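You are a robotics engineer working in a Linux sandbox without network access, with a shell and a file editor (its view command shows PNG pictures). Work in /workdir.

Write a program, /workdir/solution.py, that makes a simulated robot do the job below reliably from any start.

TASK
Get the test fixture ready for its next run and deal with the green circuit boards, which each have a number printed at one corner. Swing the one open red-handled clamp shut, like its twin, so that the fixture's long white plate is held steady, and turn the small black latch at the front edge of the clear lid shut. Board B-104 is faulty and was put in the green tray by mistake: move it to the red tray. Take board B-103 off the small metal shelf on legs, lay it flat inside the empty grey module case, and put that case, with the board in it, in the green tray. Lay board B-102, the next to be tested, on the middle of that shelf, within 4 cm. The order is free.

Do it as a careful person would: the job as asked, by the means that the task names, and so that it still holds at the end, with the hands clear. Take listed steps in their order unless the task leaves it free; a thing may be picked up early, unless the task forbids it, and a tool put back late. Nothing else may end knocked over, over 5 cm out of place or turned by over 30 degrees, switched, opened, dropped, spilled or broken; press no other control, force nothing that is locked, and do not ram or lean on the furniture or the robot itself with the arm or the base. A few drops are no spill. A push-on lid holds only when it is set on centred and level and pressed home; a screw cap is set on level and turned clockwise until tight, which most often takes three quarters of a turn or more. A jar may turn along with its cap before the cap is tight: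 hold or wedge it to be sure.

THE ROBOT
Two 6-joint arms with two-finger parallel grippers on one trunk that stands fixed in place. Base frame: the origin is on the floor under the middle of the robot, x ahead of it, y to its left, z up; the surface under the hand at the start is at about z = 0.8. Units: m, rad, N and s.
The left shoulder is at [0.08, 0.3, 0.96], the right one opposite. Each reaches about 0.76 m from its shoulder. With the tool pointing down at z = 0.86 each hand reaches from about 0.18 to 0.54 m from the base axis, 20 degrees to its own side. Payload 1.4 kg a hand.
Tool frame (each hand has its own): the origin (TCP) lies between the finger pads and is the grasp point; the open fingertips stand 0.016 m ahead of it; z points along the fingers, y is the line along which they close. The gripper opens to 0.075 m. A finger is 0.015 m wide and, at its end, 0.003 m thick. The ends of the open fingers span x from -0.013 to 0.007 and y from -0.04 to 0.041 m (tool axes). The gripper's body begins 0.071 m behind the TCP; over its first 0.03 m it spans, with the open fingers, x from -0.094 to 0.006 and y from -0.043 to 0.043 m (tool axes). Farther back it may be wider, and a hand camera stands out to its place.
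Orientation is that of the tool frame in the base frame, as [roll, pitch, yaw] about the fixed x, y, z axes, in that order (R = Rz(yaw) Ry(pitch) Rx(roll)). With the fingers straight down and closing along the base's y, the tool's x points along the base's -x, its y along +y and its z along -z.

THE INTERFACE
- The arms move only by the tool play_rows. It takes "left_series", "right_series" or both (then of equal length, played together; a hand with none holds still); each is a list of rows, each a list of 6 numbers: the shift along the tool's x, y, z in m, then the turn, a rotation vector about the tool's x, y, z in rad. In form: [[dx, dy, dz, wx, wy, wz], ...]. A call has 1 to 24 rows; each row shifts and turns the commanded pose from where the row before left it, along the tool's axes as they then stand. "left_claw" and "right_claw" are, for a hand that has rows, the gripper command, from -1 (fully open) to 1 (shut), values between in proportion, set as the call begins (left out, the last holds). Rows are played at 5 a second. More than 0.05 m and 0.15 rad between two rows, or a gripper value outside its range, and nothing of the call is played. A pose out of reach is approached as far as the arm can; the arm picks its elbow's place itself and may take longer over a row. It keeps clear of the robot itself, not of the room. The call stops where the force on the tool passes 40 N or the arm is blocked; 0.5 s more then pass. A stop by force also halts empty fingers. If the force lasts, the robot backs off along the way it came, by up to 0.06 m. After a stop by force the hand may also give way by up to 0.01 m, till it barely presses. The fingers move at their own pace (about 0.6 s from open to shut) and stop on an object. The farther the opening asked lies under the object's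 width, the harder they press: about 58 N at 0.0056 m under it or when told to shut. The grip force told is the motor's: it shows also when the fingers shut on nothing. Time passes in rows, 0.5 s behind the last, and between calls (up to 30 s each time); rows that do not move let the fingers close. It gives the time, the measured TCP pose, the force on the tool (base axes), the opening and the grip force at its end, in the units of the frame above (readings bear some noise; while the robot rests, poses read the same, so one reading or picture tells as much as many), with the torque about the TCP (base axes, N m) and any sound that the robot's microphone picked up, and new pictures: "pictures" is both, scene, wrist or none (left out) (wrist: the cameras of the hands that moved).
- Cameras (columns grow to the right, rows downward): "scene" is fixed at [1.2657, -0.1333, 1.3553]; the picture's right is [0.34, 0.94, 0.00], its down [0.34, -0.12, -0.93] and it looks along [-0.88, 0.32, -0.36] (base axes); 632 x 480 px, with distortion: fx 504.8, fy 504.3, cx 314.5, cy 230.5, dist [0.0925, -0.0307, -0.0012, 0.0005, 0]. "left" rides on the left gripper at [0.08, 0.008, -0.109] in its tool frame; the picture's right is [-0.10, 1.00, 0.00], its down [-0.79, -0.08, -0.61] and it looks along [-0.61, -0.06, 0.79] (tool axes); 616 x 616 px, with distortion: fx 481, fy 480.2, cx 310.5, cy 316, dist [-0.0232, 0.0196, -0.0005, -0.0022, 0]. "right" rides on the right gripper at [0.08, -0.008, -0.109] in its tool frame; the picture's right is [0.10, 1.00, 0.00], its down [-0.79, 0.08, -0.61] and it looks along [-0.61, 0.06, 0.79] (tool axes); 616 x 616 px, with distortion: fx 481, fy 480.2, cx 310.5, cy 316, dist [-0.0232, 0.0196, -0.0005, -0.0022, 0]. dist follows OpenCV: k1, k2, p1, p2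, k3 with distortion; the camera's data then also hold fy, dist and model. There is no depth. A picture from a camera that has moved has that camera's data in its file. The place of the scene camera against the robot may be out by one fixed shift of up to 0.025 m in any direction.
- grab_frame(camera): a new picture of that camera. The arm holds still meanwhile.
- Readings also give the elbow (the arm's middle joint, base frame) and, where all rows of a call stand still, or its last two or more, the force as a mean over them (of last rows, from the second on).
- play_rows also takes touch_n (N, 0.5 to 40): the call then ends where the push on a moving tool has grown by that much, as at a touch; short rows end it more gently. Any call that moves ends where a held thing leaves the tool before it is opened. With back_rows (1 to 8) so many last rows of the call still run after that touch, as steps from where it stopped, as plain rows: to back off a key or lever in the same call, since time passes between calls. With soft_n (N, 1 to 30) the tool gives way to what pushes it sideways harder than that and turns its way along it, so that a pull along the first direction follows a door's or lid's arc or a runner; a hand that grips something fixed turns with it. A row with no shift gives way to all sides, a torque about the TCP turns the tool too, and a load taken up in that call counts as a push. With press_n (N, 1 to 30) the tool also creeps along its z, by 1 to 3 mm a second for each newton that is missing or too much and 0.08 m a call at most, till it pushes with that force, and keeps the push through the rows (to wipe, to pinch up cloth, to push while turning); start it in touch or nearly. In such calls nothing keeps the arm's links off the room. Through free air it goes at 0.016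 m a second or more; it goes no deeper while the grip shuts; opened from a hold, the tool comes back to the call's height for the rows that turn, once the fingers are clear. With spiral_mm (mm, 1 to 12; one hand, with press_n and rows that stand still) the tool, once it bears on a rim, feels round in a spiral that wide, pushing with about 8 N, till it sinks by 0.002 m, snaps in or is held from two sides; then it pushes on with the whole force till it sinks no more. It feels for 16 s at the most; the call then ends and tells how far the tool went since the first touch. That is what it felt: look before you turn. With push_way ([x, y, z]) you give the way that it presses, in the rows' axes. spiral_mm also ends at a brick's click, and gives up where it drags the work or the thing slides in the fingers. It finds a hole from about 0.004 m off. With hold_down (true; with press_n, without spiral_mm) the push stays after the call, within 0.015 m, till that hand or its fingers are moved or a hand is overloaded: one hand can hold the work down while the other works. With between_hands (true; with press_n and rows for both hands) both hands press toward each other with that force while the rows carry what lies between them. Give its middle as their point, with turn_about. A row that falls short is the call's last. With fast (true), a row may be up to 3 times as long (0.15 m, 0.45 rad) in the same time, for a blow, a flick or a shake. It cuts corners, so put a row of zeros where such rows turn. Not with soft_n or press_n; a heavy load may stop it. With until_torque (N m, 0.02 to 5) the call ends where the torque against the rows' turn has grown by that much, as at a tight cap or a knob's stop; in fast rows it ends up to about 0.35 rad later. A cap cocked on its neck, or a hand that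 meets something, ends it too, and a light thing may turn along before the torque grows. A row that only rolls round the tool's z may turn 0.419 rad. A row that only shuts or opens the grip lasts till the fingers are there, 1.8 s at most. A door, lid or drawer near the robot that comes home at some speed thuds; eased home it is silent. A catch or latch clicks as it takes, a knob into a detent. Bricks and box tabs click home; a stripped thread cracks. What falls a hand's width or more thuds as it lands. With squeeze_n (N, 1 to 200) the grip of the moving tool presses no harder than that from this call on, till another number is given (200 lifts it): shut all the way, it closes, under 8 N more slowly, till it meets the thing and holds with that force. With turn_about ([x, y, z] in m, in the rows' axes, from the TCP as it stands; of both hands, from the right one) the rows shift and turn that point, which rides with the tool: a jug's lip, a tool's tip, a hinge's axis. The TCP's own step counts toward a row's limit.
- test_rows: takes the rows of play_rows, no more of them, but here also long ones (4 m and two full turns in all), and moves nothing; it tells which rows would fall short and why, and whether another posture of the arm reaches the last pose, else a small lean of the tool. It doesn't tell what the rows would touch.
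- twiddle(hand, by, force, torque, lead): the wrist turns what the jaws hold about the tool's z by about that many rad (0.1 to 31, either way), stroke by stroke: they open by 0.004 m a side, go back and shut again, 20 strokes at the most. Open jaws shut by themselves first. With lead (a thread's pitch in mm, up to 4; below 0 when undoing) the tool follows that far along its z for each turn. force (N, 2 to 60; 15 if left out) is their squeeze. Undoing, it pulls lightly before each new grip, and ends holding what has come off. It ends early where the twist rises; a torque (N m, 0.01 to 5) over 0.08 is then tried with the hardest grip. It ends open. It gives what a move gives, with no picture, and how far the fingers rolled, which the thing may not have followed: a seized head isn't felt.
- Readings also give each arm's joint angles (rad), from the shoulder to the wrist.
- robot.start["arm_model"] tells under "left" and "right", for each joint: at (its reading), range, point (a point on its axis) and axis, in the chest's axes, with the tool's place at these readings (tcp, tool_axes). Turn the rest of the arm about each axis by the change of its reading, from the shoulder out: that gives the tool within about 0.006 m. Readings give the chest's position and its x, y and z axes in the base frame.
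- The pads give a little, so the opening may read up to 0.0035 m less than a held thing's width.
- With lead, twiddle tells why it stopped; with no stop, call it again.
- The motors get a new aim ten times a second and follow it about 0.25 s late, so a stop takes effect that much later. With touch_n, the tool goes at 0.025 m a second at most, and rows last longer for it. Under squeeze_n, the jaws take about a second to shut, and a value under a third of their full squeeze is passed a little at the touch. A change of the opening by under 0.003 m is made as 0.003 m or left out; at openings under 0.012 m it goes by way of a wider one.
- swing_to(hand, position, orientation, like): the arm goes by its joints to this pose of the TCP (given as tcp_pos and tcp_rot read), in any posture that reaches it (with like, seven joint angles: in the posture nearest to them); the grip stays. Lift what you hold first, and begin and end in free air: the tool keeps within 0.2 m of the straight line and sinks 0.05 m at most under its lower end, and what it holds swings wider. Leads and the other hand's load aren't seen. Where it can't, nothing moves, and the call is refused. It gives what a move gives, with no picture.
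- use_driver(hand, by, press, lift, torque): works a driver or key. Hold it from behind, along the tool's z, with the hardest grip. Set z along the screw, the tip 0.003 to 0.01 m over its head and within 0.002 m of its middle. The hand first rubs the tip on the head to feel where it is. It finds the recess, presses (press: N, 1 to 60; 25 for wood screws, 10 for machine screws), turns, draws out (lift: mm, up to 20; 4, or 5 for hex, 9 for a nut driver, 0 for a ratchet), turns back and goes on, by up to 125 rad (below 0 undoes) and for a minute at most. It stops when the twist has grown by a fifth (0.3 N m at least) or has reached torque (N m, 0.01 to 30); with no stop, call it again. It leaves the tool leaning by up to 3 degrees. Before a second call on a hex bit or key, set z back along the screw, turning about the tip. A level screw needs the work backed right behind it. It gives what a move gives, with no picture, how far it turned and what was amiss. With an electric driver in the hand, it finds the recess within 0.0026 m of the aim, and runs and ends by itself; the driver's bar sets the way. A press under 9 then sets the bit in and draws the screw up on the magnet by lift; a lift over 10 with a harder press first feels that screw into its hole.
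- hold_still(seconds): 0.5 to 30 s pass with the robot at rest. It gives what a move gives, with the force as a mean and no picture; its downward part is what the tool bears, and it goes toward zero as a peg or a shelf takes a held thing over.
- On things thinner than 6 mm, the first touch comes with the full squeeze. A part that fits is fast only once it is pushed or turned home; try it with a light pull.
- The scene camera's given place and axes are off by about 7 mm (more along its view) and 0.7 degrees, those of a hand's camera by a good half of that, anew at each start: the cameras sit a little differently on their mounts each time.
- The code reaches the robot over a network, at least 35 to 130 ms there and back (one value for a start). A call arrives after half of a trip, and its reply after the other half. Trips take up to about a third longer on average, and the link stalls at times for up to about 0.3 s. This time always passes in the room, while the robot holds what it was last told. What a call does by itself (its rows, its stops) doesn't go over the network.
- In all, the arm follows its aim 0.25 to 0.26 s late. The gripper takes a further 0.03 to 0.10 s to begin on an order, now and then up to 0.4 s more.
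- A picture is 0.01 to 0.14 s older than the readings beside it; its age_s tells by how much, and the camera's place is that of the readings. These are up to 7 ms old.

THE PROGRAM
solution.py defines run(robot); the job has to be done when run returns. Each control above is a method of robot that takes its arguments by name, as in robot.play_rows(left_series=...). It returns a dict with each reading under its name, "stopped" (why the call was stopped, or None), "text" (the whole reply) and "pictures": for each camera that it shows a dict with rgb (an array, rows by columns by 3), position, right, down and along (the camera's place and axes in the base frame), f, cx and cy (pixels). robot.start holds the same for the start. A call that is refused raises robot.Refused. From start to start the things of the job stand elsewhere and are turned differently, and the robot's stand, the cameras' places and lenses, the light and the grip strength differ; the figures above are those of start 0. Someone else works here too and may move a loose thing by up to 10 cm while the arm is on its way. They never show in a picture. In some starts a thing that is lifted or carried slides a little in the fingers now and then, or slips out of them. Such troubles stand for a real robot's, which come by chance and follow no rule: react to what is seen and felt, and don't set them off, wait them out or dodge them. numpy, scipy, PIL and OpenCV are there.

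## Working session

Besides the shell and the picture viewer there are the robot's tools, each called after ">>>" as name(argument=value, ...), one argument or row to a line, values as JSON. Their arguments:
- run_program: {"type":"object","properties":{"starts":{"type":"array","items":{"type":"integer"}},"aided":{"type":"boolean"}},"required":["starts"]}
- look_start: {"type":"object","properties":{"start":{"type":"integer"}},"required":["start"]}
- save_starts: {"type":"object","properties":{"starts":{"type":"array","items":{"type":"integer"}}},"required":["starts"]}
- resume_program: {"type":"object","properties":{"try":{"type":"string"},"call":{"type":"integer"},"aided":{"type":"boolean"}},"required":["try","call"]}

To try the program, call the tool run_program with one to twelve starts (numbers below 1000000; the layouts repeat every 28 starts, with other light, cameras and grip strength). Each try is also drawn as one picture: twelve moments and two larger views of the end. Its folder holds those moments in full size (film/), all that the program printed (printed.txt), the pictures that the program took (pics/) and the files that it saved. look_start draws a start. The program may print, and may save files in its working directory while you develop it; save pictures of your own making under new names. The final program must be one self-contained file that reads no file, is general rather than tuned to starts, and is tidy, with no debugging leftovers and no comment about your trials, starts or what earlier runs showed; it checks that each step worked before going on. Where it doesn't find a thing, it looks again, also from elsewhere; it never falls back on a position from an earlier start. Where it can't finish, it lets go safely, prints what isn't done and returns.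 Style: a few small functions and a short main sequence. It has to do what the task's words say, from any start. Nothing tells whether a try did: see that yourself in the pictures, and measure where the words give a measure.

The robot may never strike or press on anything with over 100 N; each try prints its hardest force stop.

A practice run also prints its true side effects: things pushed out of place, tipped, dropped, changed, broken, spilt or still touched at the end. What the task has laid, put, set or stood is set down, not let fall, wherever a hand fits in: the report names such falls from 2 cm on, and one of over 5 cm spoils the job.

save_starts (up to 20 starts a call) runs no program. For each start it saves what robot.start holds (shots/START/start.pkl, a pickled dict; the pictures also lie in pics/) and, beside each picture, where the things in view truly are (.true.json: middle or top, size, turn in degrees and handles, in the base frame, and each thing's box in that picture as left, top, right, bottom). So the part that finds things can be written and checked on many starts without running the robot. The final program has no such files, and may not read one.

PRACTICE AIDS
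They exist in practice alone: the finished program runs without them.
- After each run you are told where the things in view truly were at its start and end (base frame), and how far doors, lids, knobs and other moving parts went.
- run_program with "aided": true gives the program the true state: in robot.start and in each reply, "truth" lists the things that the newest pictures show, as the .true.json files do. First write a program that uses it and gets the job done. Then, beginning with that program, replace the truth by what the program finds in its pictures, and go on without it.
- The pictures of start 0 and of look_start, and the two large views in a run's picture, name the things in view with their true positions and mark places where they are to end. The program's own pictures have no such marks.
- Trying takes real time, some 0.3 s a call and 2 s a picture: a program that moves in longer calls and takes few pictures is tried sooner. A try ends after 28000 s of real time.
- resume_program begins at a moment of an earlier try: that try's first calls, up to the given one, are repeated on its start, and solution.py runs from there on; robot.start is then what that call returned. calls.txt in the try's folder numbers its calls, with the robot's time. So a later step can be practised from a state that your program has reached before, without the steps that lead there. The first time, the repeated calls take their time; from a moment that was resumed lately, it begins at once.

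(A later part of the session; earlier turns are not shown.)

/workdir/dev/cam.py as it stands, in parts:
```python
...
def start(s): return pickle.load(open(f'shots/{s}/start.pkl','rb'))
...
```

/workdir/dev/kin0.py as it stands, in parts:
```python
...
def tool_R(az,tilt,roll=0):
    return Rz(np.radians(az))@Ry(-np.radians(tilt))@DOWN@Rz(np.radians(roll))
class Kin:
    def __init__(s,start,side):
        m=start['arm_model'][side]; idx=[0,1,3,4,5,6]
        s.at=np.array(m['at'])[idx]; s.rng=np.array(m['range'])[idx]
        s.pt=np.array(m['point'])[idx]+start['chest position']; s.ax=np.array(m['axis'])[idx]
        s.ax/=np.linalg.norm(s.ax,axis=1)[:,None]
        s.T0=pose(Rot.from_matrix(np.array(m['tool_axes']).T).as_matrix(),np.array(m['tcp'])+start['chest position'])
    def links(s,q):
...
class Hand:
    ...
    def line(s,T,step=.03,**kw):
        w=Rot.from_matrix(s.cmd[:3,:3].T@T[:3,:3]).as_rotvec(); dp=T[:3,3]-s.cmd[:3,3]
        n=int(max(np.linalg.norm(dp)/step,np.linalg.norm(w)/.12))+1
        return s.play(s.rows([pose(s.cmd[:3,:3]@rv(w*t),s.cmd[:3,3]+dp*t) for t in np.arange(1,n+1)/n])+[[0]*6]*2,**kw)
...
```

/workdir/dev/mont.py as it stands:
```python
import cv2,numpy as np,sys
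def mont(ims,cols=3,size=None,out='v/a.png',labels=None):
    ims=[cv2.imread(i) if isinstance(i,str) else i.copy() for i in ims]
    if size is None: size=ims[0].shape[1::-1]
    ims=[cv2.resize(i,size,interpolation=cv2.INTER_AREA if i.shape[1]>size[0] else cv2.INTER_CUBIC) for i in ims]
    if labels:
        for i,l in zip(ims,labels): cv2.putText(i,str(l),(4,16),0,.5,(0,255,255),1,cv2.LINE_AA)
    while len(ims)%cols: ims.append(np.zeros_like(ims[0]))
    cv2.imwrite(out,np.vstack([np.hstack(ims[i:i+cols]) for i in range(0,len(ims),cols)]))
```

View /workdir/v/a.png

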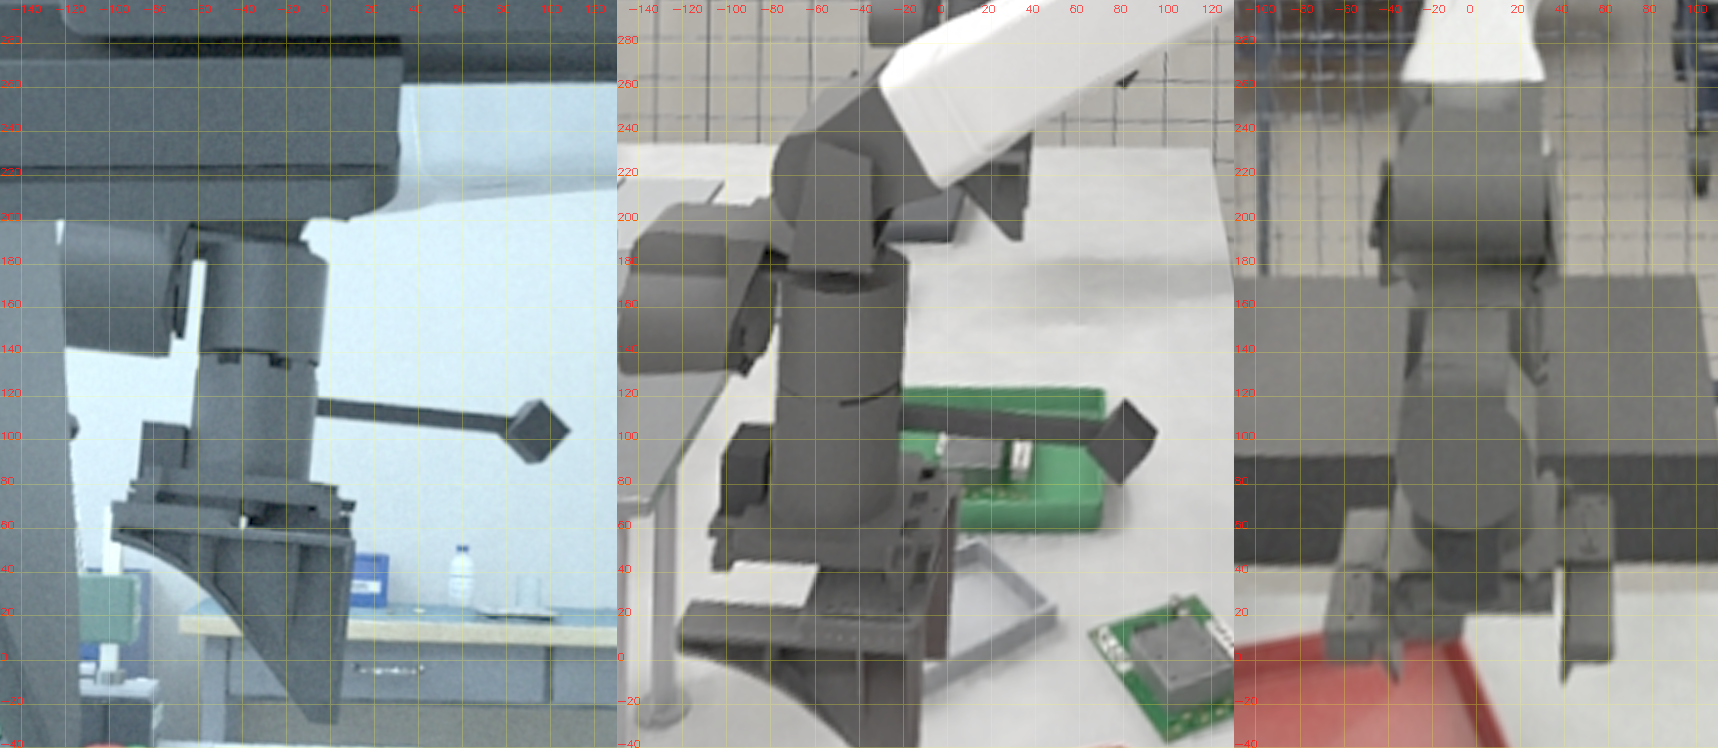

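```bash
cd /workdir; cat > dev/p0.py <<'E'
import cv2
import numpy as np
from scipy.optimize import least_squares
from scipy.spatial.transform import Rotation

inv = np.linalg.inv
norm = np.linalg.norm
DEG = np.pi / 180


def pose(xyz=(0, 0, 0), rot=None):
    """Homogeneous transform(s) from position(s) and rotation vector(s)."""
    xyz, rot = np.broadcast_arrays(np.asarray(xyz, float), np.zeros(3) if rot is None else rot)
    T = np.zeros(xyz.shape[:-1] + (4, 4))
    T[..., :3, :3] = Rotation.from_rotvec(rot.reshape(-1, 3).copy()).as_matrix().reshape(xyz.shape + (3,))
    T[..., :3, 3], T[..., 3, 3] = xyz, 1
    return T


def turn(axis, angle):
    """Turn(s) about the x, y or z axis (0, 1, 2)."""
    i, j = (axis + 1) % 3, (axis + 2) % 3
    T = np.tile(np.eye(4), np.shape(angle) + (1, 1))
    T[..., i, i] = T[..., j, j] = np.cos(angle)
    T[..., j, i], T[..., i, j] = np.sin(angle), -np.sin(angle)
    return T


def shift(x=0., y=0., z=0.):
    T = np.eye(4)
    T[:3, 3] = x, y, z
    return T


def six(T):
    """Position and rotation vector of a transform."""
    return np.r_[T[:3, 3], Rotation.from_matrix(T[:3, :3]).as_rotvec()]


def apply(T, points):
    return np.asarray(points, float) @ np.swapaxes(T[..., :3, :3], -1, -2) + (T[..., None, :3, 3] if T.ndim > 2 else T[:3, 3])


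def aim(azimuth, tilt, roll=0.):
    """Tool orientation: leaning from straight down by tilt toward azimuth, rolled about the fingers."""
    return turn(2, azimuth) @ turn(1, np.pi - np.asarray(tilt)) @ turn(2, roll)


def at(xyz, T):
    T = np.array(T)
    T[..., :3, 3] = xyz
    return T


class Kinematics:
    """Joint angles here: azimuth, three pitches, wrist yaw, roll; the same signs for both arms."""

    def __init__(self, start, side):
        m = start["arm_model"][side]
        real = [0, 1, 3, 4, 5, 6]
        p, axis = np.array(m["point"])[real] + start["chest position"], np.array(m["axis"])[real]
        s = np.sign(axis[0, 2])
        self.sign, self.zero = np.array([s, 1, 1, 1, s, s]), np.array([0, 0, 0, 0, np.pi / 2, 0])
        self.limits = np.sort((np.array(m["range"])[real] - self.zero[:, None]) * self.sign[:, None])
        q = self.angles(m["at"])
        wrist = p[5] + axis[5] * ((p[4] - p[5]) @ axis[5])
        self.base = np.r_[p[0, :2], p[1, 2]]
        self.length = [norm(b - a) for a, b in zip([self.base, *p[1:4]], [*p[1:4], wrist])]
        self.bend = q[1] + q[2] - np.arccos((p[3, 2] - p[2, 2]) / self.length[2])
        self.hand = shift(*np.array(m["tool_axes"]) @ (np.add(m["tcp"], start["chest position"]) - wrist))

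    def angles(self, reading):
        return (np.array(reading)[[0, 1, 3, 4, 5, 6]] - self.zero) * self.sign

    def frames(self, q):
        """Frames of shoulder, elbow, wrist pitch, wrist centre and tool."""
        q, (l0, l1, l2, l3) = np.moveaxis(q, -1, 0), self.length
        shoulder = shift(*self.base) @ turn(2, q[0]) @ shift(x=l0) @ turn(1, q[1])
        elbow = shoulder @ shift(z=l1) @ turn(1, q[2] - self.bend)
        pitch = elbow @ shift(z=l2) @ turn(1, q[3] + self.bend)
        wrist = pitch @ shift(z=l3) @ turn(0, q[4])
        return shoulder, elbow, pitch, wrist, wrist @ turn(2, q[5]) @ self.hand

    def solve(self, T):
        """Joint angles for tool pose(s), and the reach in m that is left (below zero: can't be reached)."""
        l0, l1, l2, l3 = self.length
        w = (T @ inv(self.hand))[..., :3, 3] - self.base
        azimuth = np.arctan2(w[..., 1], w[..., 0])
        R = turn(2, -azimuth) @ T
        pitch = np.arctan2(R[..., 0, 2], R[..., 2, 2]) % (2 * np.pi)
        r, z = np.hypot(w[..., 0], w[..., 1]) - l0 - l3 * np.sin(pitch), w[..., 2] - l3 * np.cos(pitch)
        d = np.hypot(r, z)
        elbow = np.arccos(np.clip((d * d - l1 * l1 - l2 * l2) / (2 * l1 * l2), -1, 1))
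        upper = np.arctan2(r, z) - np.arctan2(l2 * np.sin(elbow), l1 + l2 * np.cos(elbow))
        q = np.stack([azimuth, upper, elbow + self.bend, pitch - upper - elbow - self.bend,
                      -np.arcsin(np.clip(R[..., 1, 2], -1, 1)), np.arctan2(R[..., 1, 0], R[..., 1, 1])], -1)
        play = np.minimum(q - self.limits[:, 0], self.limits[:, 1] - q).min(-1)
        return q, np.minimum(l1 + l2 - d, 0.1 * play)
E
cat > dev/t3.py <<'E'
import sys,json,pickle; sys.path.insert(0,'dev')
from p0 import *
np.set_printoptions(precision=4,suppress=True,linewidth=160)
log=pickle.load(open('runs/003_start0/log.pkl','rb'))
d0=pickle.load(open('shots/0/start.pkl','rb'))
K={s:Kinematics(d0,s) for s in('left','right')}
print(K['left'].length,K['left'].bend,K['left'].hand[:3,3],K['right'].hand[:3,3])
for l in log[::4]:
    s=l['side']; d=l['d']; k=K[s]; q=k.angles(d[s+'_joint angles'])
    T=pose(d[s+'_tcp_pos'],Rotation.from_euler('xyz',d[s+'_tcp_rot']).as_rotvec())
    print(s,six(inv(T)@k.frames(q)[-1]),k.solve(T)[0]-q)
# least tilt for the shelf board
for s in range(28):
    th=json.load(open(f'shots/{s}/pics/000_scene.true.json'))['things']
    b=[t for t in th if t['name']=='circuit board' and t['centre'][2]>.95][0]
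    B=pose(b['centre'][:2]+[.961],[0,0,b['yaw']*DEG]); c=apply(B,[.01,-.006,.02]); out=[]
    for side in K:
        for k4 in range(4):
            az=b['yaw']*DEG+k4*np.pi/2; tl=np.arange(0,85,2.)
            p=c-np.array([np.cos(az),np.sin(az),0])*.012
            T=at(p,aim(az,tl*DEG)); ok=(K[side].solve(T)[1]>.01)&(K[side].solve(shift(z=.02)@T)[1]>.005)
            if ok.any(): out.append((int(tl[ok][0]),side[0],'yx'[k4%2],int((np.degrees(az-np.arctan2(*(c-K[side].base)[1::-1]))+180)%360-180)))
    print(s,sorted(out))
E
python3 dev/t3.py
```

```text
[np.float64(0.020000249998437525), np.float64(0.2640405650652944), np.float64(0.2521704582222113), np.float64(0.07396255811336593)] 0.23997906391363744 [0.044  0.     0.1663] [0.044  0.     0.1664]
left [-0.0002 -0.0001  0.0001 -0.0006  0.0004 -0.0006] [ 0.0005 -0.0011  0.0009 -0.0002  0.0006  0.0011]
left [-0.     -0.0002 -0.0003 -0.0001  0.0004 -0.0006] [ 0.0007  0.0004  0.0006 -0.0012  0.0003  0.0013]
left [-0.0003  0.0001 -0.0002 -0.0017 -0.0001 -0.0006] [ 0.001   0.0009 -0.0002  0.001   0.0003  0.0016]
left [-0.0001 -0.0005  0.0001 -0.0005 -0.0007 -0.0004] [ 0.0017 -0.     -0.0003  0.0009  0.001   0.002 ]
left [ 0.0002 -0.      0.0004  0.0002 -0.0006  0.0012] [ 0.      0.0007 -0.0033  0.0032 -0.0002 -0.0012]
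right [-0.0002 -0.0004  0.     -0.0002  0.0006  0.0016] [ 0.0012 -0.0013  0.002  -0.0013  0.0002 -0.0004]
right [ 0.0002 -0.      0.0003 -0.0018  0.0008 -0.0003] [-0.0005 -0.0018  0.0008 -0.0012 -0.0004  0.0014]
0 [(34, 'l', 'y', -10)]
1 [(52, 'l', 'y', 28), (64, 'r', 'y', -26), (82, 'l', 'x', -61)]
2 [(44, 'r', 'y', -19), (70, 'l', 'y', 36)]
3 [(34, 'r', 'y', -12)]
4 [(34, 'l', 'x', 3)]
5 [(44, 'l', 'x', -27), (60, 'r', 'y', 7), (74, 'l', 'y', 62)]
6 [(34, 'l', 'y', -6), (66, 'r', 'x', 27)]
7 [(50, 'l', 'y', 12), (62, 'r', 'y', -44), (64, 'r', 'x', 45)]
8 [(60, 'l', 'x', 37), (70, 'r', 'x', -14), (74, 'l', 'y', -52)]
9 [(40, 'l', 'x', 43), (40, 'l', 'y', -46), (60, 'r', 'x', -13)]
10 [(54, 'l', 'x', 0), (82, 'r', 'y', 38)]
11 [(44, 'l', 'x', -14), (48, 'r', 'y', 17)]
12 [(38, 'l', 'x', 19), (54, 'r', 'x', -41), (60, 'r', 'y', 48)]
13 [(48, 'r', 'x', 43), (50, 'r', 'y', -46), (58, 'l', 'y', 10)]
14 [(42, 'l', 'x', 22), (74, 'r', 'x', -32), (84, 'l', 'y', -67)]
15 [(32, 'l', 'x', 7)]
16 [(34, 'l', 'y', -34), (48, 'l', 'x', 55), (80, 'r', 'x', 3)]
17 [(48, 'l', 'x', 18), (60, 'r', 'x', -38), (72, 'r', 'y', 51)]
18 [(50, 'l', 'x', -17), (64, 'r', 'y', 18)]
19 [(46, 'l', 'y', 5)]
20 [(34, 'r', 'x', 11), (46, 'l', 'y', -17)]
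21 [(30, 'l', 'y', -22), (66, 'l', 'x', 67), (70, 'r', 'x', 12)]
22 [(22, 'l', 'y', 17)]
23 [(38, 'r', 'y', 16), (56, 'l', 'x', -15)]
24 [(44, 'l', 'y', 25), (58, 'r', 'y', -32), (80, 'l', 'x', -64), (80, 'r', 'x', 57)]
25 [(52, 'r', 'x', -19), (54, 'l', 'x', 37), (66, 'l', 'y', -52)]
26 [(48, 'l', 'x', 26), (58, 'r', 'x', -30), (80, 'l', 'y', -63)]
27 [(34, 'l', 'x', 30), (52, 'l', 'y', -59)]
```

```bash
cd /workdir; cat > dev/e2.py <<'E'
import pickle
def run(robot):
    np.set_printoptions(precision=4,suppress=True,linewidth=150)
    H=dict(left=Hand(robot,'left'),right=Hand(robot,'right')); log=[]
    rng=np.random.default_rng(1)
    tr=robot.start['truth']; tr=tr['things'] if isinstance(tr,dict) else tr
    boards=[t for t in tr if t['name']=='circuit board']
    def go(h,T,tag,line=False,pic='wrist',**kw):
        d=(h.line if line else h.joints)(T,pictures=pic,**kw)
        if d is not None: log.append(dict(tag=tag,side=h.side,cmd=h.cmd.copy(),d=d))
    for s,h in H.items(): go(h,pose(tool_R(0,10),(.3,h.T[1,3],1.02)),'up',True)
    for s,h in H.items():
        k=Kinematics(robot.start,s); poses=[]
        for b in boards:
            c=np.array(b['centre']); n=0
            for it in range(3000):
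                rad=np.arctan2(*(c-k.base)[1::-1])
                R=aim(rad+rng.uniform(-1.5,1.5),rng.uniform(-10,45)*DEG,rng.uniform(-1.2,1.2)*(rng.random()<.4))
                back=rng.uniform(.07,.2)
                T=R.copy(); T[:3,3]=c-R[:3,:3]@[.04-.1*back,0,back]
                q,m=k.solve(T); cam=apply(T,[.08,0,-.109])
                low=.89 if T[0,3]<.42 and abs(T[1,3]-boards[0]['centre'][1]-.1)<.3 else 1.02
                if m>.01 and T[2,3]>low and cam[2]>low+.02 and cam[0]>.14 and cam[2]-c[2]>.09 and k.frames(q)[3][0,3]<(.43 if T[2,3]<1 else 1):
                    poses.append(T); n+=1
                    if n>=7: break
        for T in poses:
            if h.cmd[2,3]<1.0 and (np.linalg.norm(h.cmd[:2,3]-T[:2,3])>.1):
                U=h.cmd.copy(); 
                for dz in (.12,.09,.06,.03):
                    U[2,3]=h.cmd[2,3]+dz
                    if k.solve(U)[1]>0: h.line(U); break
            go(h,T,'cal')
        go(h,pose(tool_R(0,10),(.3,k.base[1],1.02)),'up',pic=None)
        # small steps
        for ax in range(3):
            for sg in (1,-1):
                for i in range(5):
                    U=h.cmd.copy(); U[ax,3]+=.003*sg; go(h,U,'step',True,pic=None)
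        go(h,pose(tool_R(40*np.sign(k.base[1]),10),(.25,k.base[1]*1.5,1.02)),'park',pic=None)
    pickle.dump(log,open('log.pkl','wb'))
E
(cat dev/p0.py | sed 's/\bpose(/pose2(/g'; cat dev/kin0.py dev/e2.py) > solution.py
```

```text
(no output)
```

>>> run_program(
  starts=[11,12],
  aided=true,
)

```text
start 11: the program ran to its end; ended at 297 s after 121 calls; force stops 0; side effects: none; picture: runs/004_start11/film.png
truly, at the start (base frame, m): console-side clamp lever middle [0.78, 0.191, 0.932], turned to 58.0 degrees (shut 0.0, open 58.0); lid latch middle [0.677, -0.266, 0.936], turned to 90.0 degrees (shut 0.0, open 90.0); circuit board middle [0.4, -0.23, 0.813], turned 90.0 degrees; red tray top [0.273, 0.122, 0.803], turned 100.0 degrees; circuit board middle [0.612, 0.02, 0.97], turned -132.0 degrees; grey module case middle [0.403, -0.064, 0.807], turned -66.0 degrees; green tray top [0.4, -0.23, 0.803], turned 90.0 degrees; circuit board middle [0.241, -0.05, 0.809], turned 130.0 degrees; pick-off shelf top [0.59, 0.026, 0.961], turned 90.0 degrees; pass tray middle [0.4, -0.23, 0.811], turned 90.0 degrees; programming plug middle [0.5, 0.295, 0.847], turned 90.0 degrees; flash button middle [0.502, 0.348, 0.835], slid to -0.0 (shut 0.0, open 0.004); emergency stop button middle [0.51, 0.435, 0.886], slid to 0.0 (shut 0.0, open 0.008); electronics module middle [0.562, 0.185, 0.81], turned 93.0 degrees; module cover middle [0.57, 0.185, 0.818], turned 93.0 degrees; reject tray middle [0.273, 0.122, 0.811], turned 100.0 degrees
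truly, at the end (base frame, m): console-side clamp lever middle [0.78, 0.191, 0.932], turned to 58.0 degrees (shut 0.0, open 58.0); lid latch middle [0.677, -0.266, 0.936], turned to 90.0 degrees (shut 0.0, open 90.0); circuit board middle [0.4, -0.23, 0.813], turned 90.0 degrees; red tray top [0.273, 0.122, 0.803], turned 100.0 degrees; circuit board middle [0.612, 0.02, 0.97], turned -132.0 degrees; grey module case middle [0.403, -0.064, 0.807], turned -66.0 degrees; green tray top [0.4, -0.23, 0.803], turned 90.0 degrees; circuit board middle [0.241, -0.05, 0.809], turned 130.0 degrees; pick-off shelf top [0.59, 0.026, 0.961], turned 90.0 degrees; module cover middle [0.32, 0.6, 0.818], turned 90.0 degrees; electronics module middle [0.312, 0.6, 0.81], turned 90.0 degrees; emergency stop button middle [0.51, 0.435, 0.886], slid to 0.0 (shut 0.0, open 0.008); reset button middle [0.505, 0.525, 0.867], slid to -0.0 (shut 0.0, open 0.004); start button middle [0.505, 0.565, 0.867], slid to -0.0 (shut 0.0, open 0.004); flash button middle [0.502, 0.348, 0.835], slid to -0.0 (shut 0.0, open 0.004); programming plug middle [0.5, 0.295, 0.847], turned 90.0 degrees
truly, parts that move: console-side clamp lever turns from 0 (shut) to 58 (open) degrees: 58 at the start, 58 to 58 on the way, 58 at the end; lid latch turns from 0 (shut) to 90 (open) degrees: 90 at the start, 90 to 90 on the way, 90 at the end; flash button slides from 0 (shut) to 4 (open) mm: -0 at the start, -0 to -0 on the way, -0 at the end; emergency stop button slides from 0 (shut) to 8 (open) mm: 0 at the start, 0 to 0 on the way, 0 at the end; reset button slides from 0 (shut) to 4 (open) mm: -0 at the start, -0 to -0 on the way, -0 at the end; sprung pressure fingers slides from 0 (shut) to 3 (open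) mm: 1.4 at the start, 1.4 to 1.4 on the way, 1.4 at the end; acrylic fixture lid turns from 0 (shut) to 72 (open) degrees: -0 at the start, -0 to -0 on the way, -0 at the end; console-side clamp arm turns from 0 (shut) to 90 (open) degrees: 88 at the start, 88 to 88 on the way, 88 at the end

start 12: the program ran to its end; ended at 318 s after 125 calls; force stops 0; side effects: none; picture: runs/004_start12/film.png
truly, at the start (base frame, m): console-side clamp lever middle [0.78, 0.191, 0.932], turned to 58.0 degrees (shut 0.0, open 58.0); lid latch middle [0.677, -0.266, 0.936], turned to 90.0 degrees (shut 0.0, open 90.0); circuit board middle [0.4, -0.23, 0.813], turned 90.0 degrees; red tray top [0.349, 0.22, 0.803], turned -164.0 degrees; circuit board middle [0.576, 0.042, 0.97], turned -98.0 degrees; grey module case middle [0.406, 0.038, 0.807], turned 104.0 degrees; green tray top [0.4, -0.23, 0.803], turned 90.0 degrees; circuit board middle [0.259, -0.044, 0.809], turned -128.0 degrees; pick-off shelf top [0.59, 0.026, 0.961], turned 90.0 degrees; pass tray middle [0.4, -0.23, 0.811], turned 90.0 degrees; programming plug middle [0.5, 0.295, 0.847], turned 90.0 degrees; flash button middle [0.502, 0.348, 0.835], slid to -0.0 (shut 0.0, open 0.004); reject tray middle [0.349, 0.22, 0.811], turned -164.0 degrees; emergency stop button middle [0.51, 0.435, 0.886], slid to 0.0 (shut 0.0, open 0.008); electronics module middle [0.562, 0.185, 0.81], turned 93.0 degrees; module cover middle [0.57, 0.185, 0.818], turned 93.0 degrees
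truly, at the end (base frame, m): console-side clamp lever middle [0.78, 0.191, 0.932], turned to 58.0 degrees (shut 0.0, open 58.0); lid latch middle [0.677, -0.266, 0.936], turned to 90.0 degrees (shut 0.0, open 90.0); circuit board middle [0.4, -0.23, 0.813], turned 90.0 degrees; red tray top [0.349, 0.22, 0.803], turned -164.0 degrees; circuit board middle [0.576, 0.042, 0.97], turned -98.0 degrees; grey module case middle [0.406, 0.038, 0.807], turned 104.0 degrees; green tray top [0.4, -0.23, 0.803], turned 90.0 degrees; circuit board middle [0.259, -0.044, 0.809], turned -128.0 degrees; pick-off shelf top [0.59, 0.026, 0.961], turned 90.0 degrees; module cover middle [0.32, 0.6, 0.818], turned 90.0 degrees; electronics module middle [0.312, 0.6, 0.81], turned 90.0 degrees; emergency stop button middle [0.51, 0.435, 0.886], slid to 0.0 (shut 0.0, open 0.008); reset button middle [0.505, 0.525, 0.867], slid to -0.0 (shut 0.0, open 0.004); reject tray middle [0.349, 0.22, 0.811], turned -164.0 degrees; flash button middle [0.502, 0.348, 0.835], slid to -0.0 (shut 0.0, open 0.004); pass tray middle [0.4, -0.23, 0.811], turned 90.0 degrees
truly, parts that move: console-side clamp lever turns from 0 (shut) to 58 (open) degrees: 58 at the start, 58 to 58 on the way, 58 at the end; lid latch turns from 0 (shut) to 90 (open) degrees: 90 at the start, 90 to 90 on the way, 90 at the end; flash button slides from 0 (shut) to 4 (open) mm: -0 at the start, -0 to -0 on the way, -0 at the end; emergency stop button slides from 0 (shut) to 8 (open) mm: 0 at the start, 0 to 0 on the way, 0 at the end; reset button slides from 0 (shut) to 4 (open) mm: -0 at the start, -0 to -0 on the way, -0 at the end; sprung pressure fingers slides from 0 (shut) to 3 (open) mm: 1.4 at the start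, 1.4 to 1.4 on the way, 1.4 at the end; acrylic fixture lid turns from 0 (shut) to 72 (open) degrees: -0 at the start, -0 to -0 on the way, -0 at the end; console-side clamp arm turns from 0 (shut) to 90 (open) degrees: 88 at the start, 88 to 88 on the way, 88 at the end
```

```bash
cd /workdir; cat > dev/p1.py <<'E'
from p0 import *


class Shape:
    """Boxes (x0, x1, y0, y1, z0, z1 in mm) that hide what lies behind them, and edges cut into short pieces."""

    def __init__(self, solids, rings, piece=12):
        self.solids = np.array(solids, float).reshape(-1, 3, 2) / 1000
        ends, facing = [], []
        for x0, x1, y0, y1, z, *side in rings:
            corners = np.array([(x0, y0, z), (x1, y0, z), (x1, y1, z), (x0, y1, z), (x0, y0, z)], float)
            for a, b in zip(corners, corners[1:]):
                cuts = np.linspace(a, b, int(np.ceil(norm(b - a) / piece)) + 1)
                ends += zip(cuts, cuts[1:])
                facing += [np.cross(b - a, (0, 0, sum(side)))] * (len(cuts) - 1)
        self.ends, self.facing = np.array(ends) / 1000, np.array(facing)

    def hides(self, eye, points):
        """Whether a solid lies between the eye and each point."""
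        ray = (points - eye)[:, None, :, None] + 1e-12
        t = np.sort((self.solids + (2e-4, -2e-4) - eye[:, None]) / ray, -1)
        enter, leave = t[..., 0].max(-1), t[..., 1].min(-1)
        return ((enter < leave) & (enter < 1) & (leave > 0)).any(1)


BOARD = Shape([(-47, 47, -36, 36, 0, 2), (-13, 33, -26, 14, 2, 17.7), (-12, 22, 22, 32, 2, 11),
               (-29, -21, 12, 20, 2, 11), (-40, -32, 12, 20, 2, 11)],
              [(-47, 47, -36, 36, 0, 1), (-47, 47, -36, 36, 2, -1), (-13, 33, -26, 14, 17.7), (-13, 33, -26, 14, 2),
               (-12, 22, 22, 32, 11), (-12, 22, 22, 32, 2), (-44, -10, -34, -24, 2)])


def sample(image, uv):
    uv = uv.astype(np.float32)
    flat = uv.reshape(len(uv), -1, 2)
    return cv2.remap(image, flat[..., 0], flat[..., 1], cv2.INTER_LINEAR,
                     borderMode=cv2.BORDER_REPLICATE).reshape(uv.shape[:-1] + image.shape[2:])


class Picture:
    def __init__(self, data, gap):
        self.K = np.array([[data["f"], 0, data["cx"]], [0, data["fy"], data["cy"]], [0, 0, 1]])
        rgb = cv2.undistort(data["rgb"], self.K, np.array(data["dist"])).astype(np.float32)
        self.rgb = rgb
        self.tone = np.sqrt(cv2.GaussianBlur(rgb, (0, 0), 0.7) / 255 + 0.02)
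        self.read = at(data["position"], pose(rot=Rotation.from_matrix(np.c_[data["right"], data["down"], data["along"]]).as_rotvec()))
        self.free = np.zeros(rgb.shape[:2], np.float32)
        self.free[5:-5, 5:-5] = 1

    def project(self, points):
        return points[..., :2] / np.maximum(points[..., 2:], 0.01) * np.diag(self.K)[:2] + self.K[:2, 2]

    def mask_hand(self, mount, gap):
        for s in (-1, 1):
            finger = [(x, s * (gap / 2 + y), z) for xs, ys, z in [((-.008, .007), (0, .004), .017), ((-.094, .007), (0, .027), -.06)] for x in xs for y in ys]
            body = [(x, s * y, z) for x in (-.094, .007) for y in (-.01, .07) for z in (-.06, -.085)]
            for part in (finger, body):
                hull = cv2.convexHull(self.project(apply(inv(mount), part)).astype(np.int32))
                cv2.fillConvexPoly(self.free, hull, 0)
                cv2.polylines(self.free, [hull], True, 0, 8)


def edge_profiles(pic, shape, T, reach):
    """For each edge piece in view: the contrast across it, and how far it moves (px) with the shape's pose."""
    eye, mid = inv(T)[:3, 3], shape.ends.mean(1)
    a, b = (pic.project(apply(T, shape.ends[:, i])) for i in (0, 1))
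    seen = (((eye - mid) * shape.facing).sum(1) >= 0) & (norm(b - a, axis=1) > 3)
    for t in (0.1, 0.9):
        seen &= (sample(pic.free, a + t * (b - a)) > 0.9) & ~shape.hides(eye, shape.ends[:, 0] * (1 - t) + shape.ends[:, 1] * t)
    if seen.sum() < 8:
        return None
    a, b, mid = a[seen], b[seen], mid[seen]
    normal = (b - a)[:, ::-1] * (1, -1) / norm(b - a, axis=1)[:, None]
    along = a[:, None] + (b - a)[:, None] * np.linspace(0.1, 0.9, 9)[:, None]
    across = np.arange(-reach - 0.5, reach + 1, 0.5)
    tone = sample(pic.tone, along[:, :, None] + normal[:, None, None] * across[:, None]).mean(1)
    contrast = norm(tone[:, 2:] - tone[:, :-2], axis=2)
    moved = pic.project(apply(T @ pose(np.eye(6)[:, :3] * 1e-5, np.eye(6)[:, 3:] * 1e-5), mid))
    jacobian = ((moved - pic.project(apply(T, mid))) * normal).sum(2).T / 1e-5
    pic.dbg = (a, b)
    return contrast, jacobian


def edge_peaks(contrast, least=0.012):
    """Strength (0 to 1) and offset (px) of each local maximum of the contrast."""
    left, mid, right = contrast[:, :-2], contrast[:, 1:-1], contrast[:, 2:]
    strength = np.where((mid > left) & (mid >= right), mid ** 2 / (mid ** 2 + least ** 2), 0)
    offset = np.arange(mid.shape[1]) - (mid.shape[1] - 1) / 2 + 0.5 * (left - right) / np.minimum(left - 2 * mid + right, -1e-9)
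    return strength, np.where(strength > 0, offset / 2, 99)


def fit_edges(pic, shape, guess, spread):
    """Pose of the shape in the camera's frame, searched near the guess: (pose, share of edges found, information)."""
    T, rng, spread = guess, np.random.default_rng(0), np.array(spread)
    for width in (1, 0.3):
        found = edge_profiles(pic, shape, T, 30)
        if found is None:
            return T, 0, None
        strength, J = edge_peaks(found[0])[0], found[1]
        mean, cov = np.zeros(6), np.diag(spread * width) ** 2
        for blur in np.array((3, 2.5, 2, 1.5, 1.2, 1, 0.8)) * max(width, .6):
            k = np.arange(-12, 13)
            near = np.lib.stride_tricks.sliding_window_view(np.pad(strength, ((0, 0), (12, 12))), 25, 1)
            table = (near * np.exp(-0.5 * (k / 2 / blur) ** 2)).max(-1)
            tries = rng.multivariate_normal(mean, cov, 1500)
            column = np.clip(np.rint(2 * tries @ J.T).astype(int) + table.shape[1] // 2, 0, table.shape[1] - 1)
            score = table[np.arange(len(J)), column].sum(1) - 0.3 * (((tries + six(inv(guess) @ T)) / spread) ** 2).sum(1)
            best = tries[np.argsort(-score)[:40]]
            mean, cov = best[:10].mean(0), np.cov(best.T) * 1.3
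        T = T @ pose(mean[:3], mean[3:])
    for blur in (1.5, 1, 0.7, 0.7):
        found = edge_profiles(pic, shape, T, 4)
        if found is None:
            return T, 0, None
        (strength, offset), J = edge_peaks(found[0]), found[1]
        weight = strength * np.exp(-0.5 * (offset / blur) ** 2)
        offset, weight = offset[np.arange(len(J)), weight.argmax(1)], weight.max(1)
        information = J.T @ (J * weight[:, None]) / 0.5 ** 2
        step = np.linalg.solve(information + np.diag(spread ** -2.), J.T @ (weight * offset) / 0.5 ** 2 - six(inv(guess) @ T) / spread ** 2)
        T = T @ pose(step[:3], step[3:])
    pic.dbgw = weight
    return T, weight.mean(), information
E
cat > dev/t4.py <<'E'
import sys,json,pickle,time; sys.path.insert(0,'dev')
from p1 import *
from mont import mont
np.set_printoptions(precision=2,suppress=True,linewidth=160)
def tcp(d,s): return pose(d[s+'_tcp_pos'],Rotation.from_euler('xyz',d[s+'_tcp_rot']).as_rotvec())
def draw(pic,im=None):
    im=pic.rgb[...,::-1].astype(np.uint8).copy() if im is None else im
    for a,b,w in zip(*pic.dbg,pic.dbgw): cv2.line(im,tuple((a*16).astype(int)),tuple((b*16).astype(int)),(0,int(255*w),255-int(255*w)),1,cv2.LINE_AA,4)
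    return im
if __name__=='__main__':
  ims=[]
  for run,st in (('004_start11',11),('004_start12',12),('003_start0',0)):
    log=pickle.load(open(f'runs/{run}/log.pkl','rb')); out=[]
    th=json.load(open(f'shots/{st}/pics/000_scene.true.json'))['things']
    B=[pose(t['centre'][:2]+[t['foot_top_z'][0]],[0,0,t['yaw']*DEG]) for t in th if t['name']=='circuit board']
    for i,l in enumerate(log):
        s=l['side']; d=l['d']
        if s not in d.get('pictures',{}): continue
        pic=Picture(d['pictures'][s],0); mount=inv(tcp(d,s))@pic.read; pic.mask_hand(mount,d[s+'_finger_gap'])
        for bi,b in enumerate(B):
            G=inv(pic.read)@b; uv=pic.project(G[:3,3])
            if not(60<uv[0]<560 and 30<uv[1]<330) or G[2,3]>.36: continue
            best=(None,0,None); t0=time.time()
            for dx in (0,-.014,.014,-.028,.028):
              for dy in (0,-.014,.014,-.028,.028):
                if best[1]>.68: break
                r=fit_edges(pic,BOARD,shift(dx,dy)@G,[.006]*3+[.04]*3)
                if r[1]>best[1] and len(pic.dbgw)>35: best=r; im=draw(pic)
            if best[1]==0: continue
            C=b@inv(best[0]); 
            if st==11: print(i,s,bi,round(best[1],2),1000*((C@inv(mount))[:3,3]-tcp(d,s)[:3,3]),six(C@inv(pic.read))[3:]/DEG,round(time.time()-t0,1))
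            ims.append(im)
            out.append(dict(i=i,side=s,b=bi,B=b,T=best[0],score=best[1],info=best[2],q=d[s+'_joint angles'],tcp=tcp(d,s),mount=mount,cmd=l['cmd']))
    pickle.dump(out,open(f'dev/cal{st}.pkl','wb'))
  mont(ims[:24:3],cols=4,size=(450,450))
E
python3 dev/t4.py
```

```text
1 right 0 0.74 [-3.72  0.47  7.55] [ 1.41 -1.66  1.41] 0.0
2 left 0 0.67 [ 0.93 -0.11  3.62] [ 0.28 -0.57 -2.05] 0.5
3 left 0 0.63 [ 1.68 -3.13  7.01] [ 1.55  0.89 -1.18] 0.6
4 left 0 0.73 [ 1.79 -6.1   2.57] [ 1.45 -0.76 -1.51] 0.0
5 left 0 0.62 [-2.84 -7.01  0.76] [ 0.01 -2.   -1.91] 0.6
6 left 0 0.59 [-6.83 -1.8   2.  ] [-1.38 -3.03 -0.67] 0.6
7 left 0 0.68 [2.86 3.3  1.29] [-1.17 -1.53 -2.34] 0.6
8 left 0 0.62 [-0.52  1.41  2.62] [-0.14 -1.22 -2.44] 0.6
9 left 1 0.81 [-2.13 -9.88  8.41] [ 1.34 -1.06 -1.65] 0.0
10 left 1 0.77 [-2.86 -5.89  6.55] [ 1.04 -1.06 -1.47] 0.0
11 left 1 0.65 [-1.72 -2.69  8.03] [ 1.11 -0.85 -0.82] 0.6
12 left 1 0.71 [-3.   -5.22  5.46] [ 0.89 -1.29 -1.56] 0.0
13 left 1 0.75 [-2.12 -6.93  7.56] [ 1.24 -0.93 -1.53] 0.0
14 left 1 0.68 [-0.46 -3.21  9.34] [ 1.32 -1.16 -0.94] 0.5
15 left 1 0.75 [-1.5  -8.02  7.55] [ 1.26 -1.12 -1.42] 0.0
16 left 2 0.67 [ 4.57 -5.43 -1.01] [ 0.41 -0.27 -1.02] 0.6
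17 left 2 0.73 [-0.56 -8.5  -1.16] [-0.2  -0.64 -1.36] 0.0
18 left 2 0.71 [-3.76 -6.99  5.71] [ 0.01 -1.48 -1.51] 0.0
19 left 2 0.73 [-0.81 -1.76  6.59] [-1.05 -1.37 -1.74] 0.0
20 left 2 0.75 [-0.65 -5.51  3.57] [ 0.15 -1.14 -1.6 ] 0.0
21 left 2 0.7 [-8.13 -2.99  5.85] [-0.1  -3.27 -0.99] 0.0
22 left 2 0.8 [ 1.59 -7.45 -1.34] [-0.02 -0.53 -1.54] 0.0
55 right 0 0.64 [-5.48 -8.34  9.83] [ 1.96 -1.31  2.62] 0.6
56 right 0 0.69 [-2.62 -3.9   3.57] [ 1.46 -0.93  2.64] 0.0
57 right 0 0.74 [ 0.34 -3.4   3.22] [ 2.04 -1.84  1.33] 0.0
58 right 0 0.7 [ 5.12 -6.19  2.86] [ 1.88 -5.93  0.01] 0.2
59 right 0 0.76 [-1.58 -3.9   2.05] [ 2.39 -1.77  1.59] 0.0
60 right 0 0.65 [-0.54 -9.59  7.88] [ 1.09 -2.83  1.72] 0.6
61 right 0 0.76 [ 2.81 -8.45  2.64] [ 2.17 -4.32  0.95] 0.0
62 right 1 0.66 [-9.03  1.16  3.02] [ 0.9  -1.22  2.88] 0.5
63 right 1 0.78 [-3.25  0.13 12.55] [ 0.09 -3.38  2.9 ] 0.0
64 right 1 0.74 [ 0.26 -0.03  5.01] [-0.07 -1.42  3.12] 0.0
65 right 1 0.73 [-2.33  1.72  4.43] [ 0.55 -2.25  2.99] 0.0
66 right 2 0.75 [1.31 3.97 0.08] [ 4.09 -2.97  0.97] 0.0
67 right 2 0.76 [-4.22  4.13 -2.35] [2.48 0.07 2.11] 0.0
68 right 2 0.83 [-9.82  4.66  1.34] [ 2.05 -0.61  2.58] 0.0
69 right 2 0.73 [-0.66  7.39  6.53] [ 2.38 -1.68  2.48] 0.0
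70 right 2 0.78 [-8.48  5.48  1.59] [ 3.23 -0.2   1.97] 0.1
71 right 2 0.74 [-12.21   6.46  -1.2 ] [2.47 1.21 1.79] 0.1
72 right 2 0.73 [-5.23  0.33 -4.36] [3.42 0.22 1.36] 0.0Traceback (most recent call last):
  File "/workdir/dev/t4.py", line 19, in <module>
    pic=Picture(d['pictures'][s],0); mount=inv(tcp(d,s))@pic.read; pic.mask_hand(mount,d[s+'_finger_gap'])
                                               ~~~^^^^^
  File "/workdir/dev/t4.py", line 5, in tcp
    def tcp(d,s): return pose(d[s+'_tcp_pos'],Rotation.from_euler('xyz',d[s+'_tcp_rot']).as_rotvec())
                              ~^^^^^^^^^^^^^^
KeyError: 'right_tcp_pos'
```

View /workdir/v/a.png

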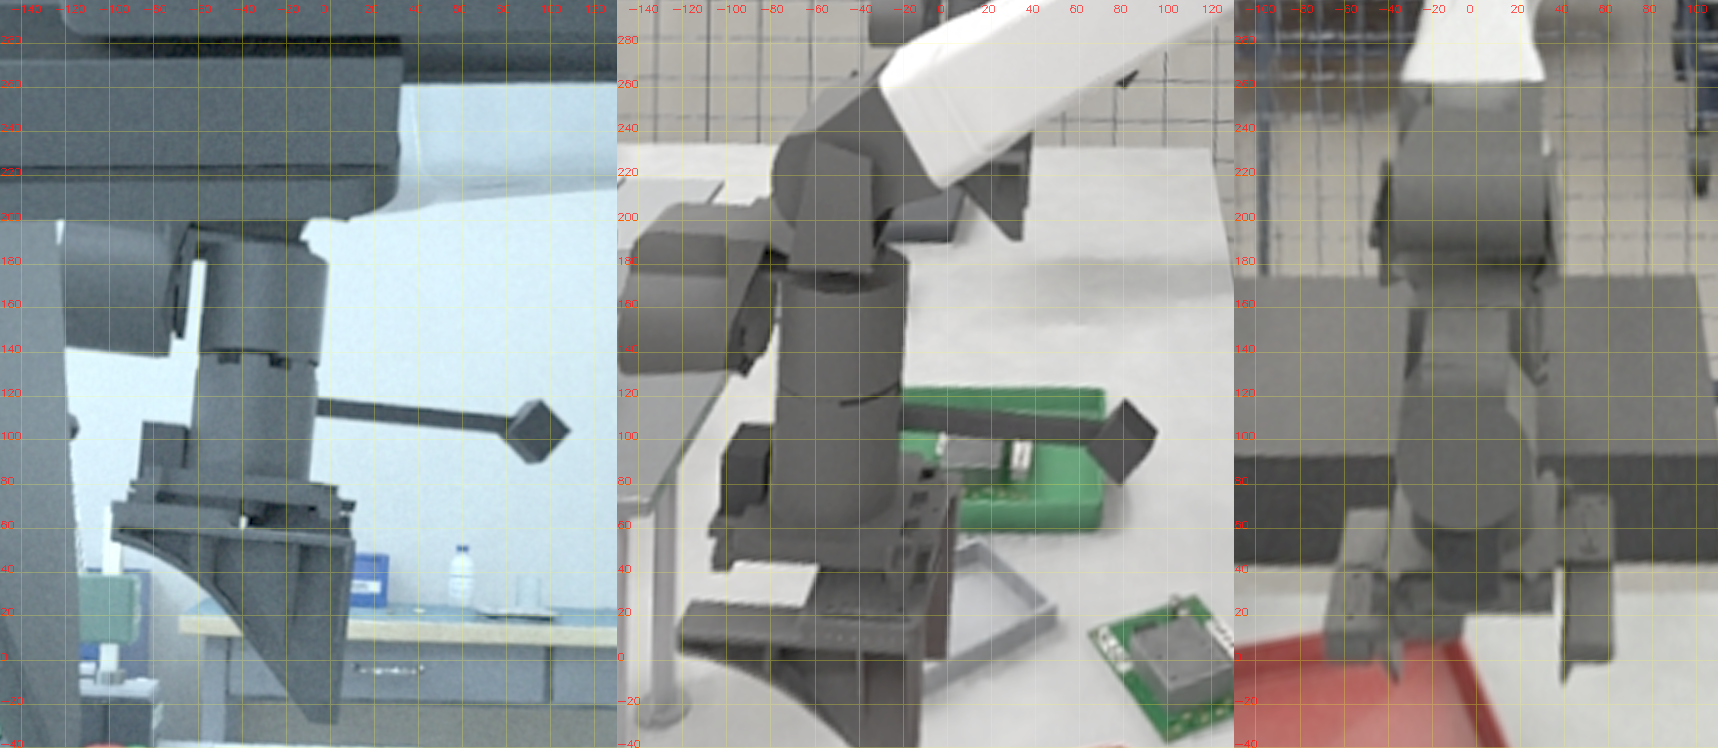

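```bash
cd /workdir; sed -i "s/if s not in d.get('pictures',{}): continue/if s not in d.get('pictures',{}) or 'left_tcp_pos' not in d: continue/; s/if st==11: print/if st==-1: print/" dev/t4.py; python3 dev/t4.py
cat > dev/t5.py <<'E'
import sys,json,pickle,time; sys.path.insert(0,'dev')
from p1 import *
np.set_printoptions(precision=2,suppress=True,linewidth=160)
def grav(k,q):
    def U(q):
        s,e,p,w,t=k.frames(q)
        return 9.81*(1.47*(s@[0,0,.13,1])[2]+.98*(e@[0,0,.13,1])[2]+.47*(p@[0,0,.05,1])[2]+.4*w[2,3]+.7*(t@[-.04,0,-.09,1])[2])
    return np.array([(U(q+1e-4*e)-U(q))/1e-4 for e in np.eye(6)])
for st in (11,12):
  D=pickle.load(open(f'dev/cal{st}.pkl','rb')); d0=pickle.load(open(f'shots/{st}/start.pkl','rb'))
  for side in('left','right'):
    k=Kinematics(d0,side); O=[o for o in D if o['side']==side and o['score']>.55]
    for o in O:
        o['qq']=k.solve(o['tcp'])[0]; o['g']=grav(k,o['qq']); o['L']=np.linalg.cholesky(inv(inv(o['info'])+np.diag([3e-4]*3+[.002]*3)**2)).T
        o['e']=k.solve(o['cmd'])[0]-o['qq']
    for name,use in (('offs',[0]),('offs+mount',[0,1]),('+grav',[0,1,2]),('+lag',[0,1,2,3]),('+gain',[0,1,2,4]),('+base',[0,1,2,5]),('+sign g',[0,1,2,6]),('all',[0,1,2,3,4,5,6])):
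        S=np.array([[.03]*6,[.004]*3+[.03]*3,[.01]*6,[.01]*6,[.02]*6,[.005]*3+[.02]*3,[.01]*6]); m=np.zeros((7,1)); m[use]=1
        def raw(x):
            p=x[:42].reshape(7,6)*S*m; b=x[42:].reshape(3,3)*[.0004,.0004,.005]; r=[]
            for o in O:
                q=o['qq']+p[0]-p[2]*o['g']+p[3]*np.tanh(o['e']/.003)+p[4]*(o['qq']-[0,.6,1.5,.8,0,0])-p[6]*np.tanh(o['g']/.1)
                C=pose(p[5,:3],p[5,3:])@k.frames(q)[-1]@o['mount']@pose(p[1,:3],p[1,3:]); bb=b[o['b']]
                r.append(six(inv(o['T'])@inv(C)@o['B']@shift(*bb[:2])@turn(2,bb[2])))
            return np.array(r)
        f=lambda x:np.r_[np.concatenate([o['L']@r for o,r in zip(O,raw(x))]),x]
        r=least_squares(f,np.zeros(51),loss='soft_l1',f_scale=3,max_nfev=12); e=raw(r.x); p=r.x[:42].reshape(7,6)*S*m
        print(st,side,len(O),name,'cost %.0f'%r.cost,'rms',np.sqrt((e**2).mean(0))*([1000]*3+[57.3]*3))
        if name in('all',): print(p*[[57.3]*6,[1000]*3+[57.3]*3,[57.3]*6,[57.3]*6,[100]*6,[1000]*3+[57.3]*3,[57.3]*6])
E
python3 dev/t5.py
```

```text
11 left 21 offs cost 874 rms [2.77 1.98 2.57 0.75 0.63 0.45]
11 left 21 offs+mount cost 509 rms [2.05 1.61 2.47 0.71 0.56 0.46]
11 left 21 +grav cost 437 rms [2.02 1.39 1.65 0.74 0.64 0.49]
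11 left 21 +lag cost 391 rms [1.58 1.23 1.76 0.76 0.55 0.49]
11 left 21 +gain cost 392 rms [1.75 1.37 1.42 0.7  0.57 0.46]
11 left 21 +base cost 339 rms [1.88 1.17 1.11 0.67 0.58 0.43]
11 left 21 +sign g cost 433 rms [1.97 1.37 1.68 0.75 0.61 0.49]
11 left 21 all cost 263 rms [1.25 0.97 1.23 0.65 0.49 0.42]
[[ 0.69  1.33  1.34 -4.39  0.88  1.38]
 [ 1.59  7.2  -1.23 -0.12 -0.62  0.5 ]
 [-0.    0.02  0.07  0.97 -0.57 -0.06]
 [-0.28 -0.   -0.04 -0.06 -0.24  0.01]
 [-0.96 -0.68  0.54  3.08  1.06  0.11]
 [ 5.03  6.25  8.94  0.35 -1.01 -0.72]
 [-0.    0.14  0.15 -0.04  0.4  -0.61]]
11 right 19 offs cost 1010 rms [3.43 3.2  4.21 0.71 0.64 0.26]
11 right 19 offs+mount cost 560 rms [1.52 1.46 3.8  0.76 0.66 0.26]
11 right 19 +grav cost 494 rms [1.45 1.37 3.35 0.82 0.68 0.26]
11 right 19 +lag cost 634 rms [3.08 1.36 3.46 0.78 0.56 0.31]
11 right 19 +gain cost 454 rms [1.45 1.21 3.07 0.87 0.58 0.35]
11 right 19 +base cost 238 rms [1.31 1.14 1.6  0.66 0.43 0.24]
11 right 19 +sign g cost 676 rms [3.06 1.53 3.21 0.82 0.56 0.28]
11 right 19 all cost 161 rms [1.08 0.89 1.39 0.6  0.42 0.26]
[[-1.89  0.52  0.87 -2.63 -3.   -1.63]
 [-2.96 -1.53 -3.18  0.42  0.34 -0.44]
 [-0.    0.09 -0.2   0.57  0.3  -0.05]
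 [-0.19 -0.03 -0.09 -0.05 -0.1  -0.16]
 [ 0.66 -0.08  0.67 -0.18 -0.15  0.22]
 [ 7.89 -7.12 -1.29 -0.22 -1.39  0.85]
 [ 0.    0.06  0.1   0.06  0.01 -0.5 ]]
12 left 21 offs cost 1291 rms [6.54 2.44 4.81 0.91 1.26 0.5 ]
12 left 21 offs+mount cost 1170 rms [6.88 2.02 4.58 0.95 1.26 0.53]
12 left 21 +grav cost 1018 rms [6.27 2.12 3.67 1.   1.27 0.49]
12 left 21 +lag cost 979 rms [6.17 1.97 4.08 1.   1.22 0.5 ]
12 left 21 +gain cost 1113 rms [6.17 2.56 3.01 1.   1.61 0.66]
12 left 21 +base cost 800 rms [6.43 1.83 3.29 0.83 1.3  0.43]
12 left 21 +sign g cost 971 rms [6.11 1.98 3.7  0.99 1.28 0.45]
12 left 21 all cost 810 rms [5.98 1.74 3.79 0.8  1.29 0.51]
[[ 1.03 -0.38 -0.45  2.71 -0.07  0.41]
 [ 0.02 -0.29 -5.58 -0.66 -0.21  0.26]
 [ 0.    0.1   0.18  0.31 -0.01 -0.  ]
 [ 0.01 -0.18  0.   -0.11  0.17 -0.18]
 [-1.63  0.44  1.31  1.45  0.02  0.03]
 [ 7.89  3.18 -1.11  0.06 -0.19 -1.52]
 [-0.   -0.04 -0.05  0.42  0.33 -0.05]]
12 right 22 offs cost 715 rms [1.72 1.6  1.91 0.93 0.86 0.39]
12 right 22 offs+mount cost 629 rms [1.37 1.43 1.86 0.88 0.82 0.39]
12 right 22 +grav cost 561 rms [1.17 1.17 1.81 0.9  0.77 0.37]
12 right 22 +lag cost 494 rms [1.35 1.07 1.53 0.83 0.77 0.38]
12 right 22 +gain cost 434 rms [1.17 0.92 1.61 0.65 0.82 0.43]
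12 right 22 +base cost 312 rms [1.2  1.09 1.38 0.69 0.59 0.37]
12 right 22 +sign g cost 1205 rms [2.57 3.23 2.08 1.21 1.19 0.5 ]
12 right 22 all cost 588 rms [1.25 1.54 2.34 0.95 0.99 0.59]
[[ 0.09 -0.26  0.13  1.3   0.1  -1.75]
 [-1.48  0.97 -0.65 -0.33  0.23 -1.29]
 [ 0.   -0.04  0.19  0.15 -0.01  0.  ]
 [-0.08 -0.03  0.07 -0.    0.07  0.03]
 [-0.73  0.17 -0.69  0.33  0.18 -0.03]
 [ 1.3  -0.69  1.34 -0.07  0.43  0.36]
 [-0.   -0.03  0.01  0.16 -0.07  0.  ]]
```

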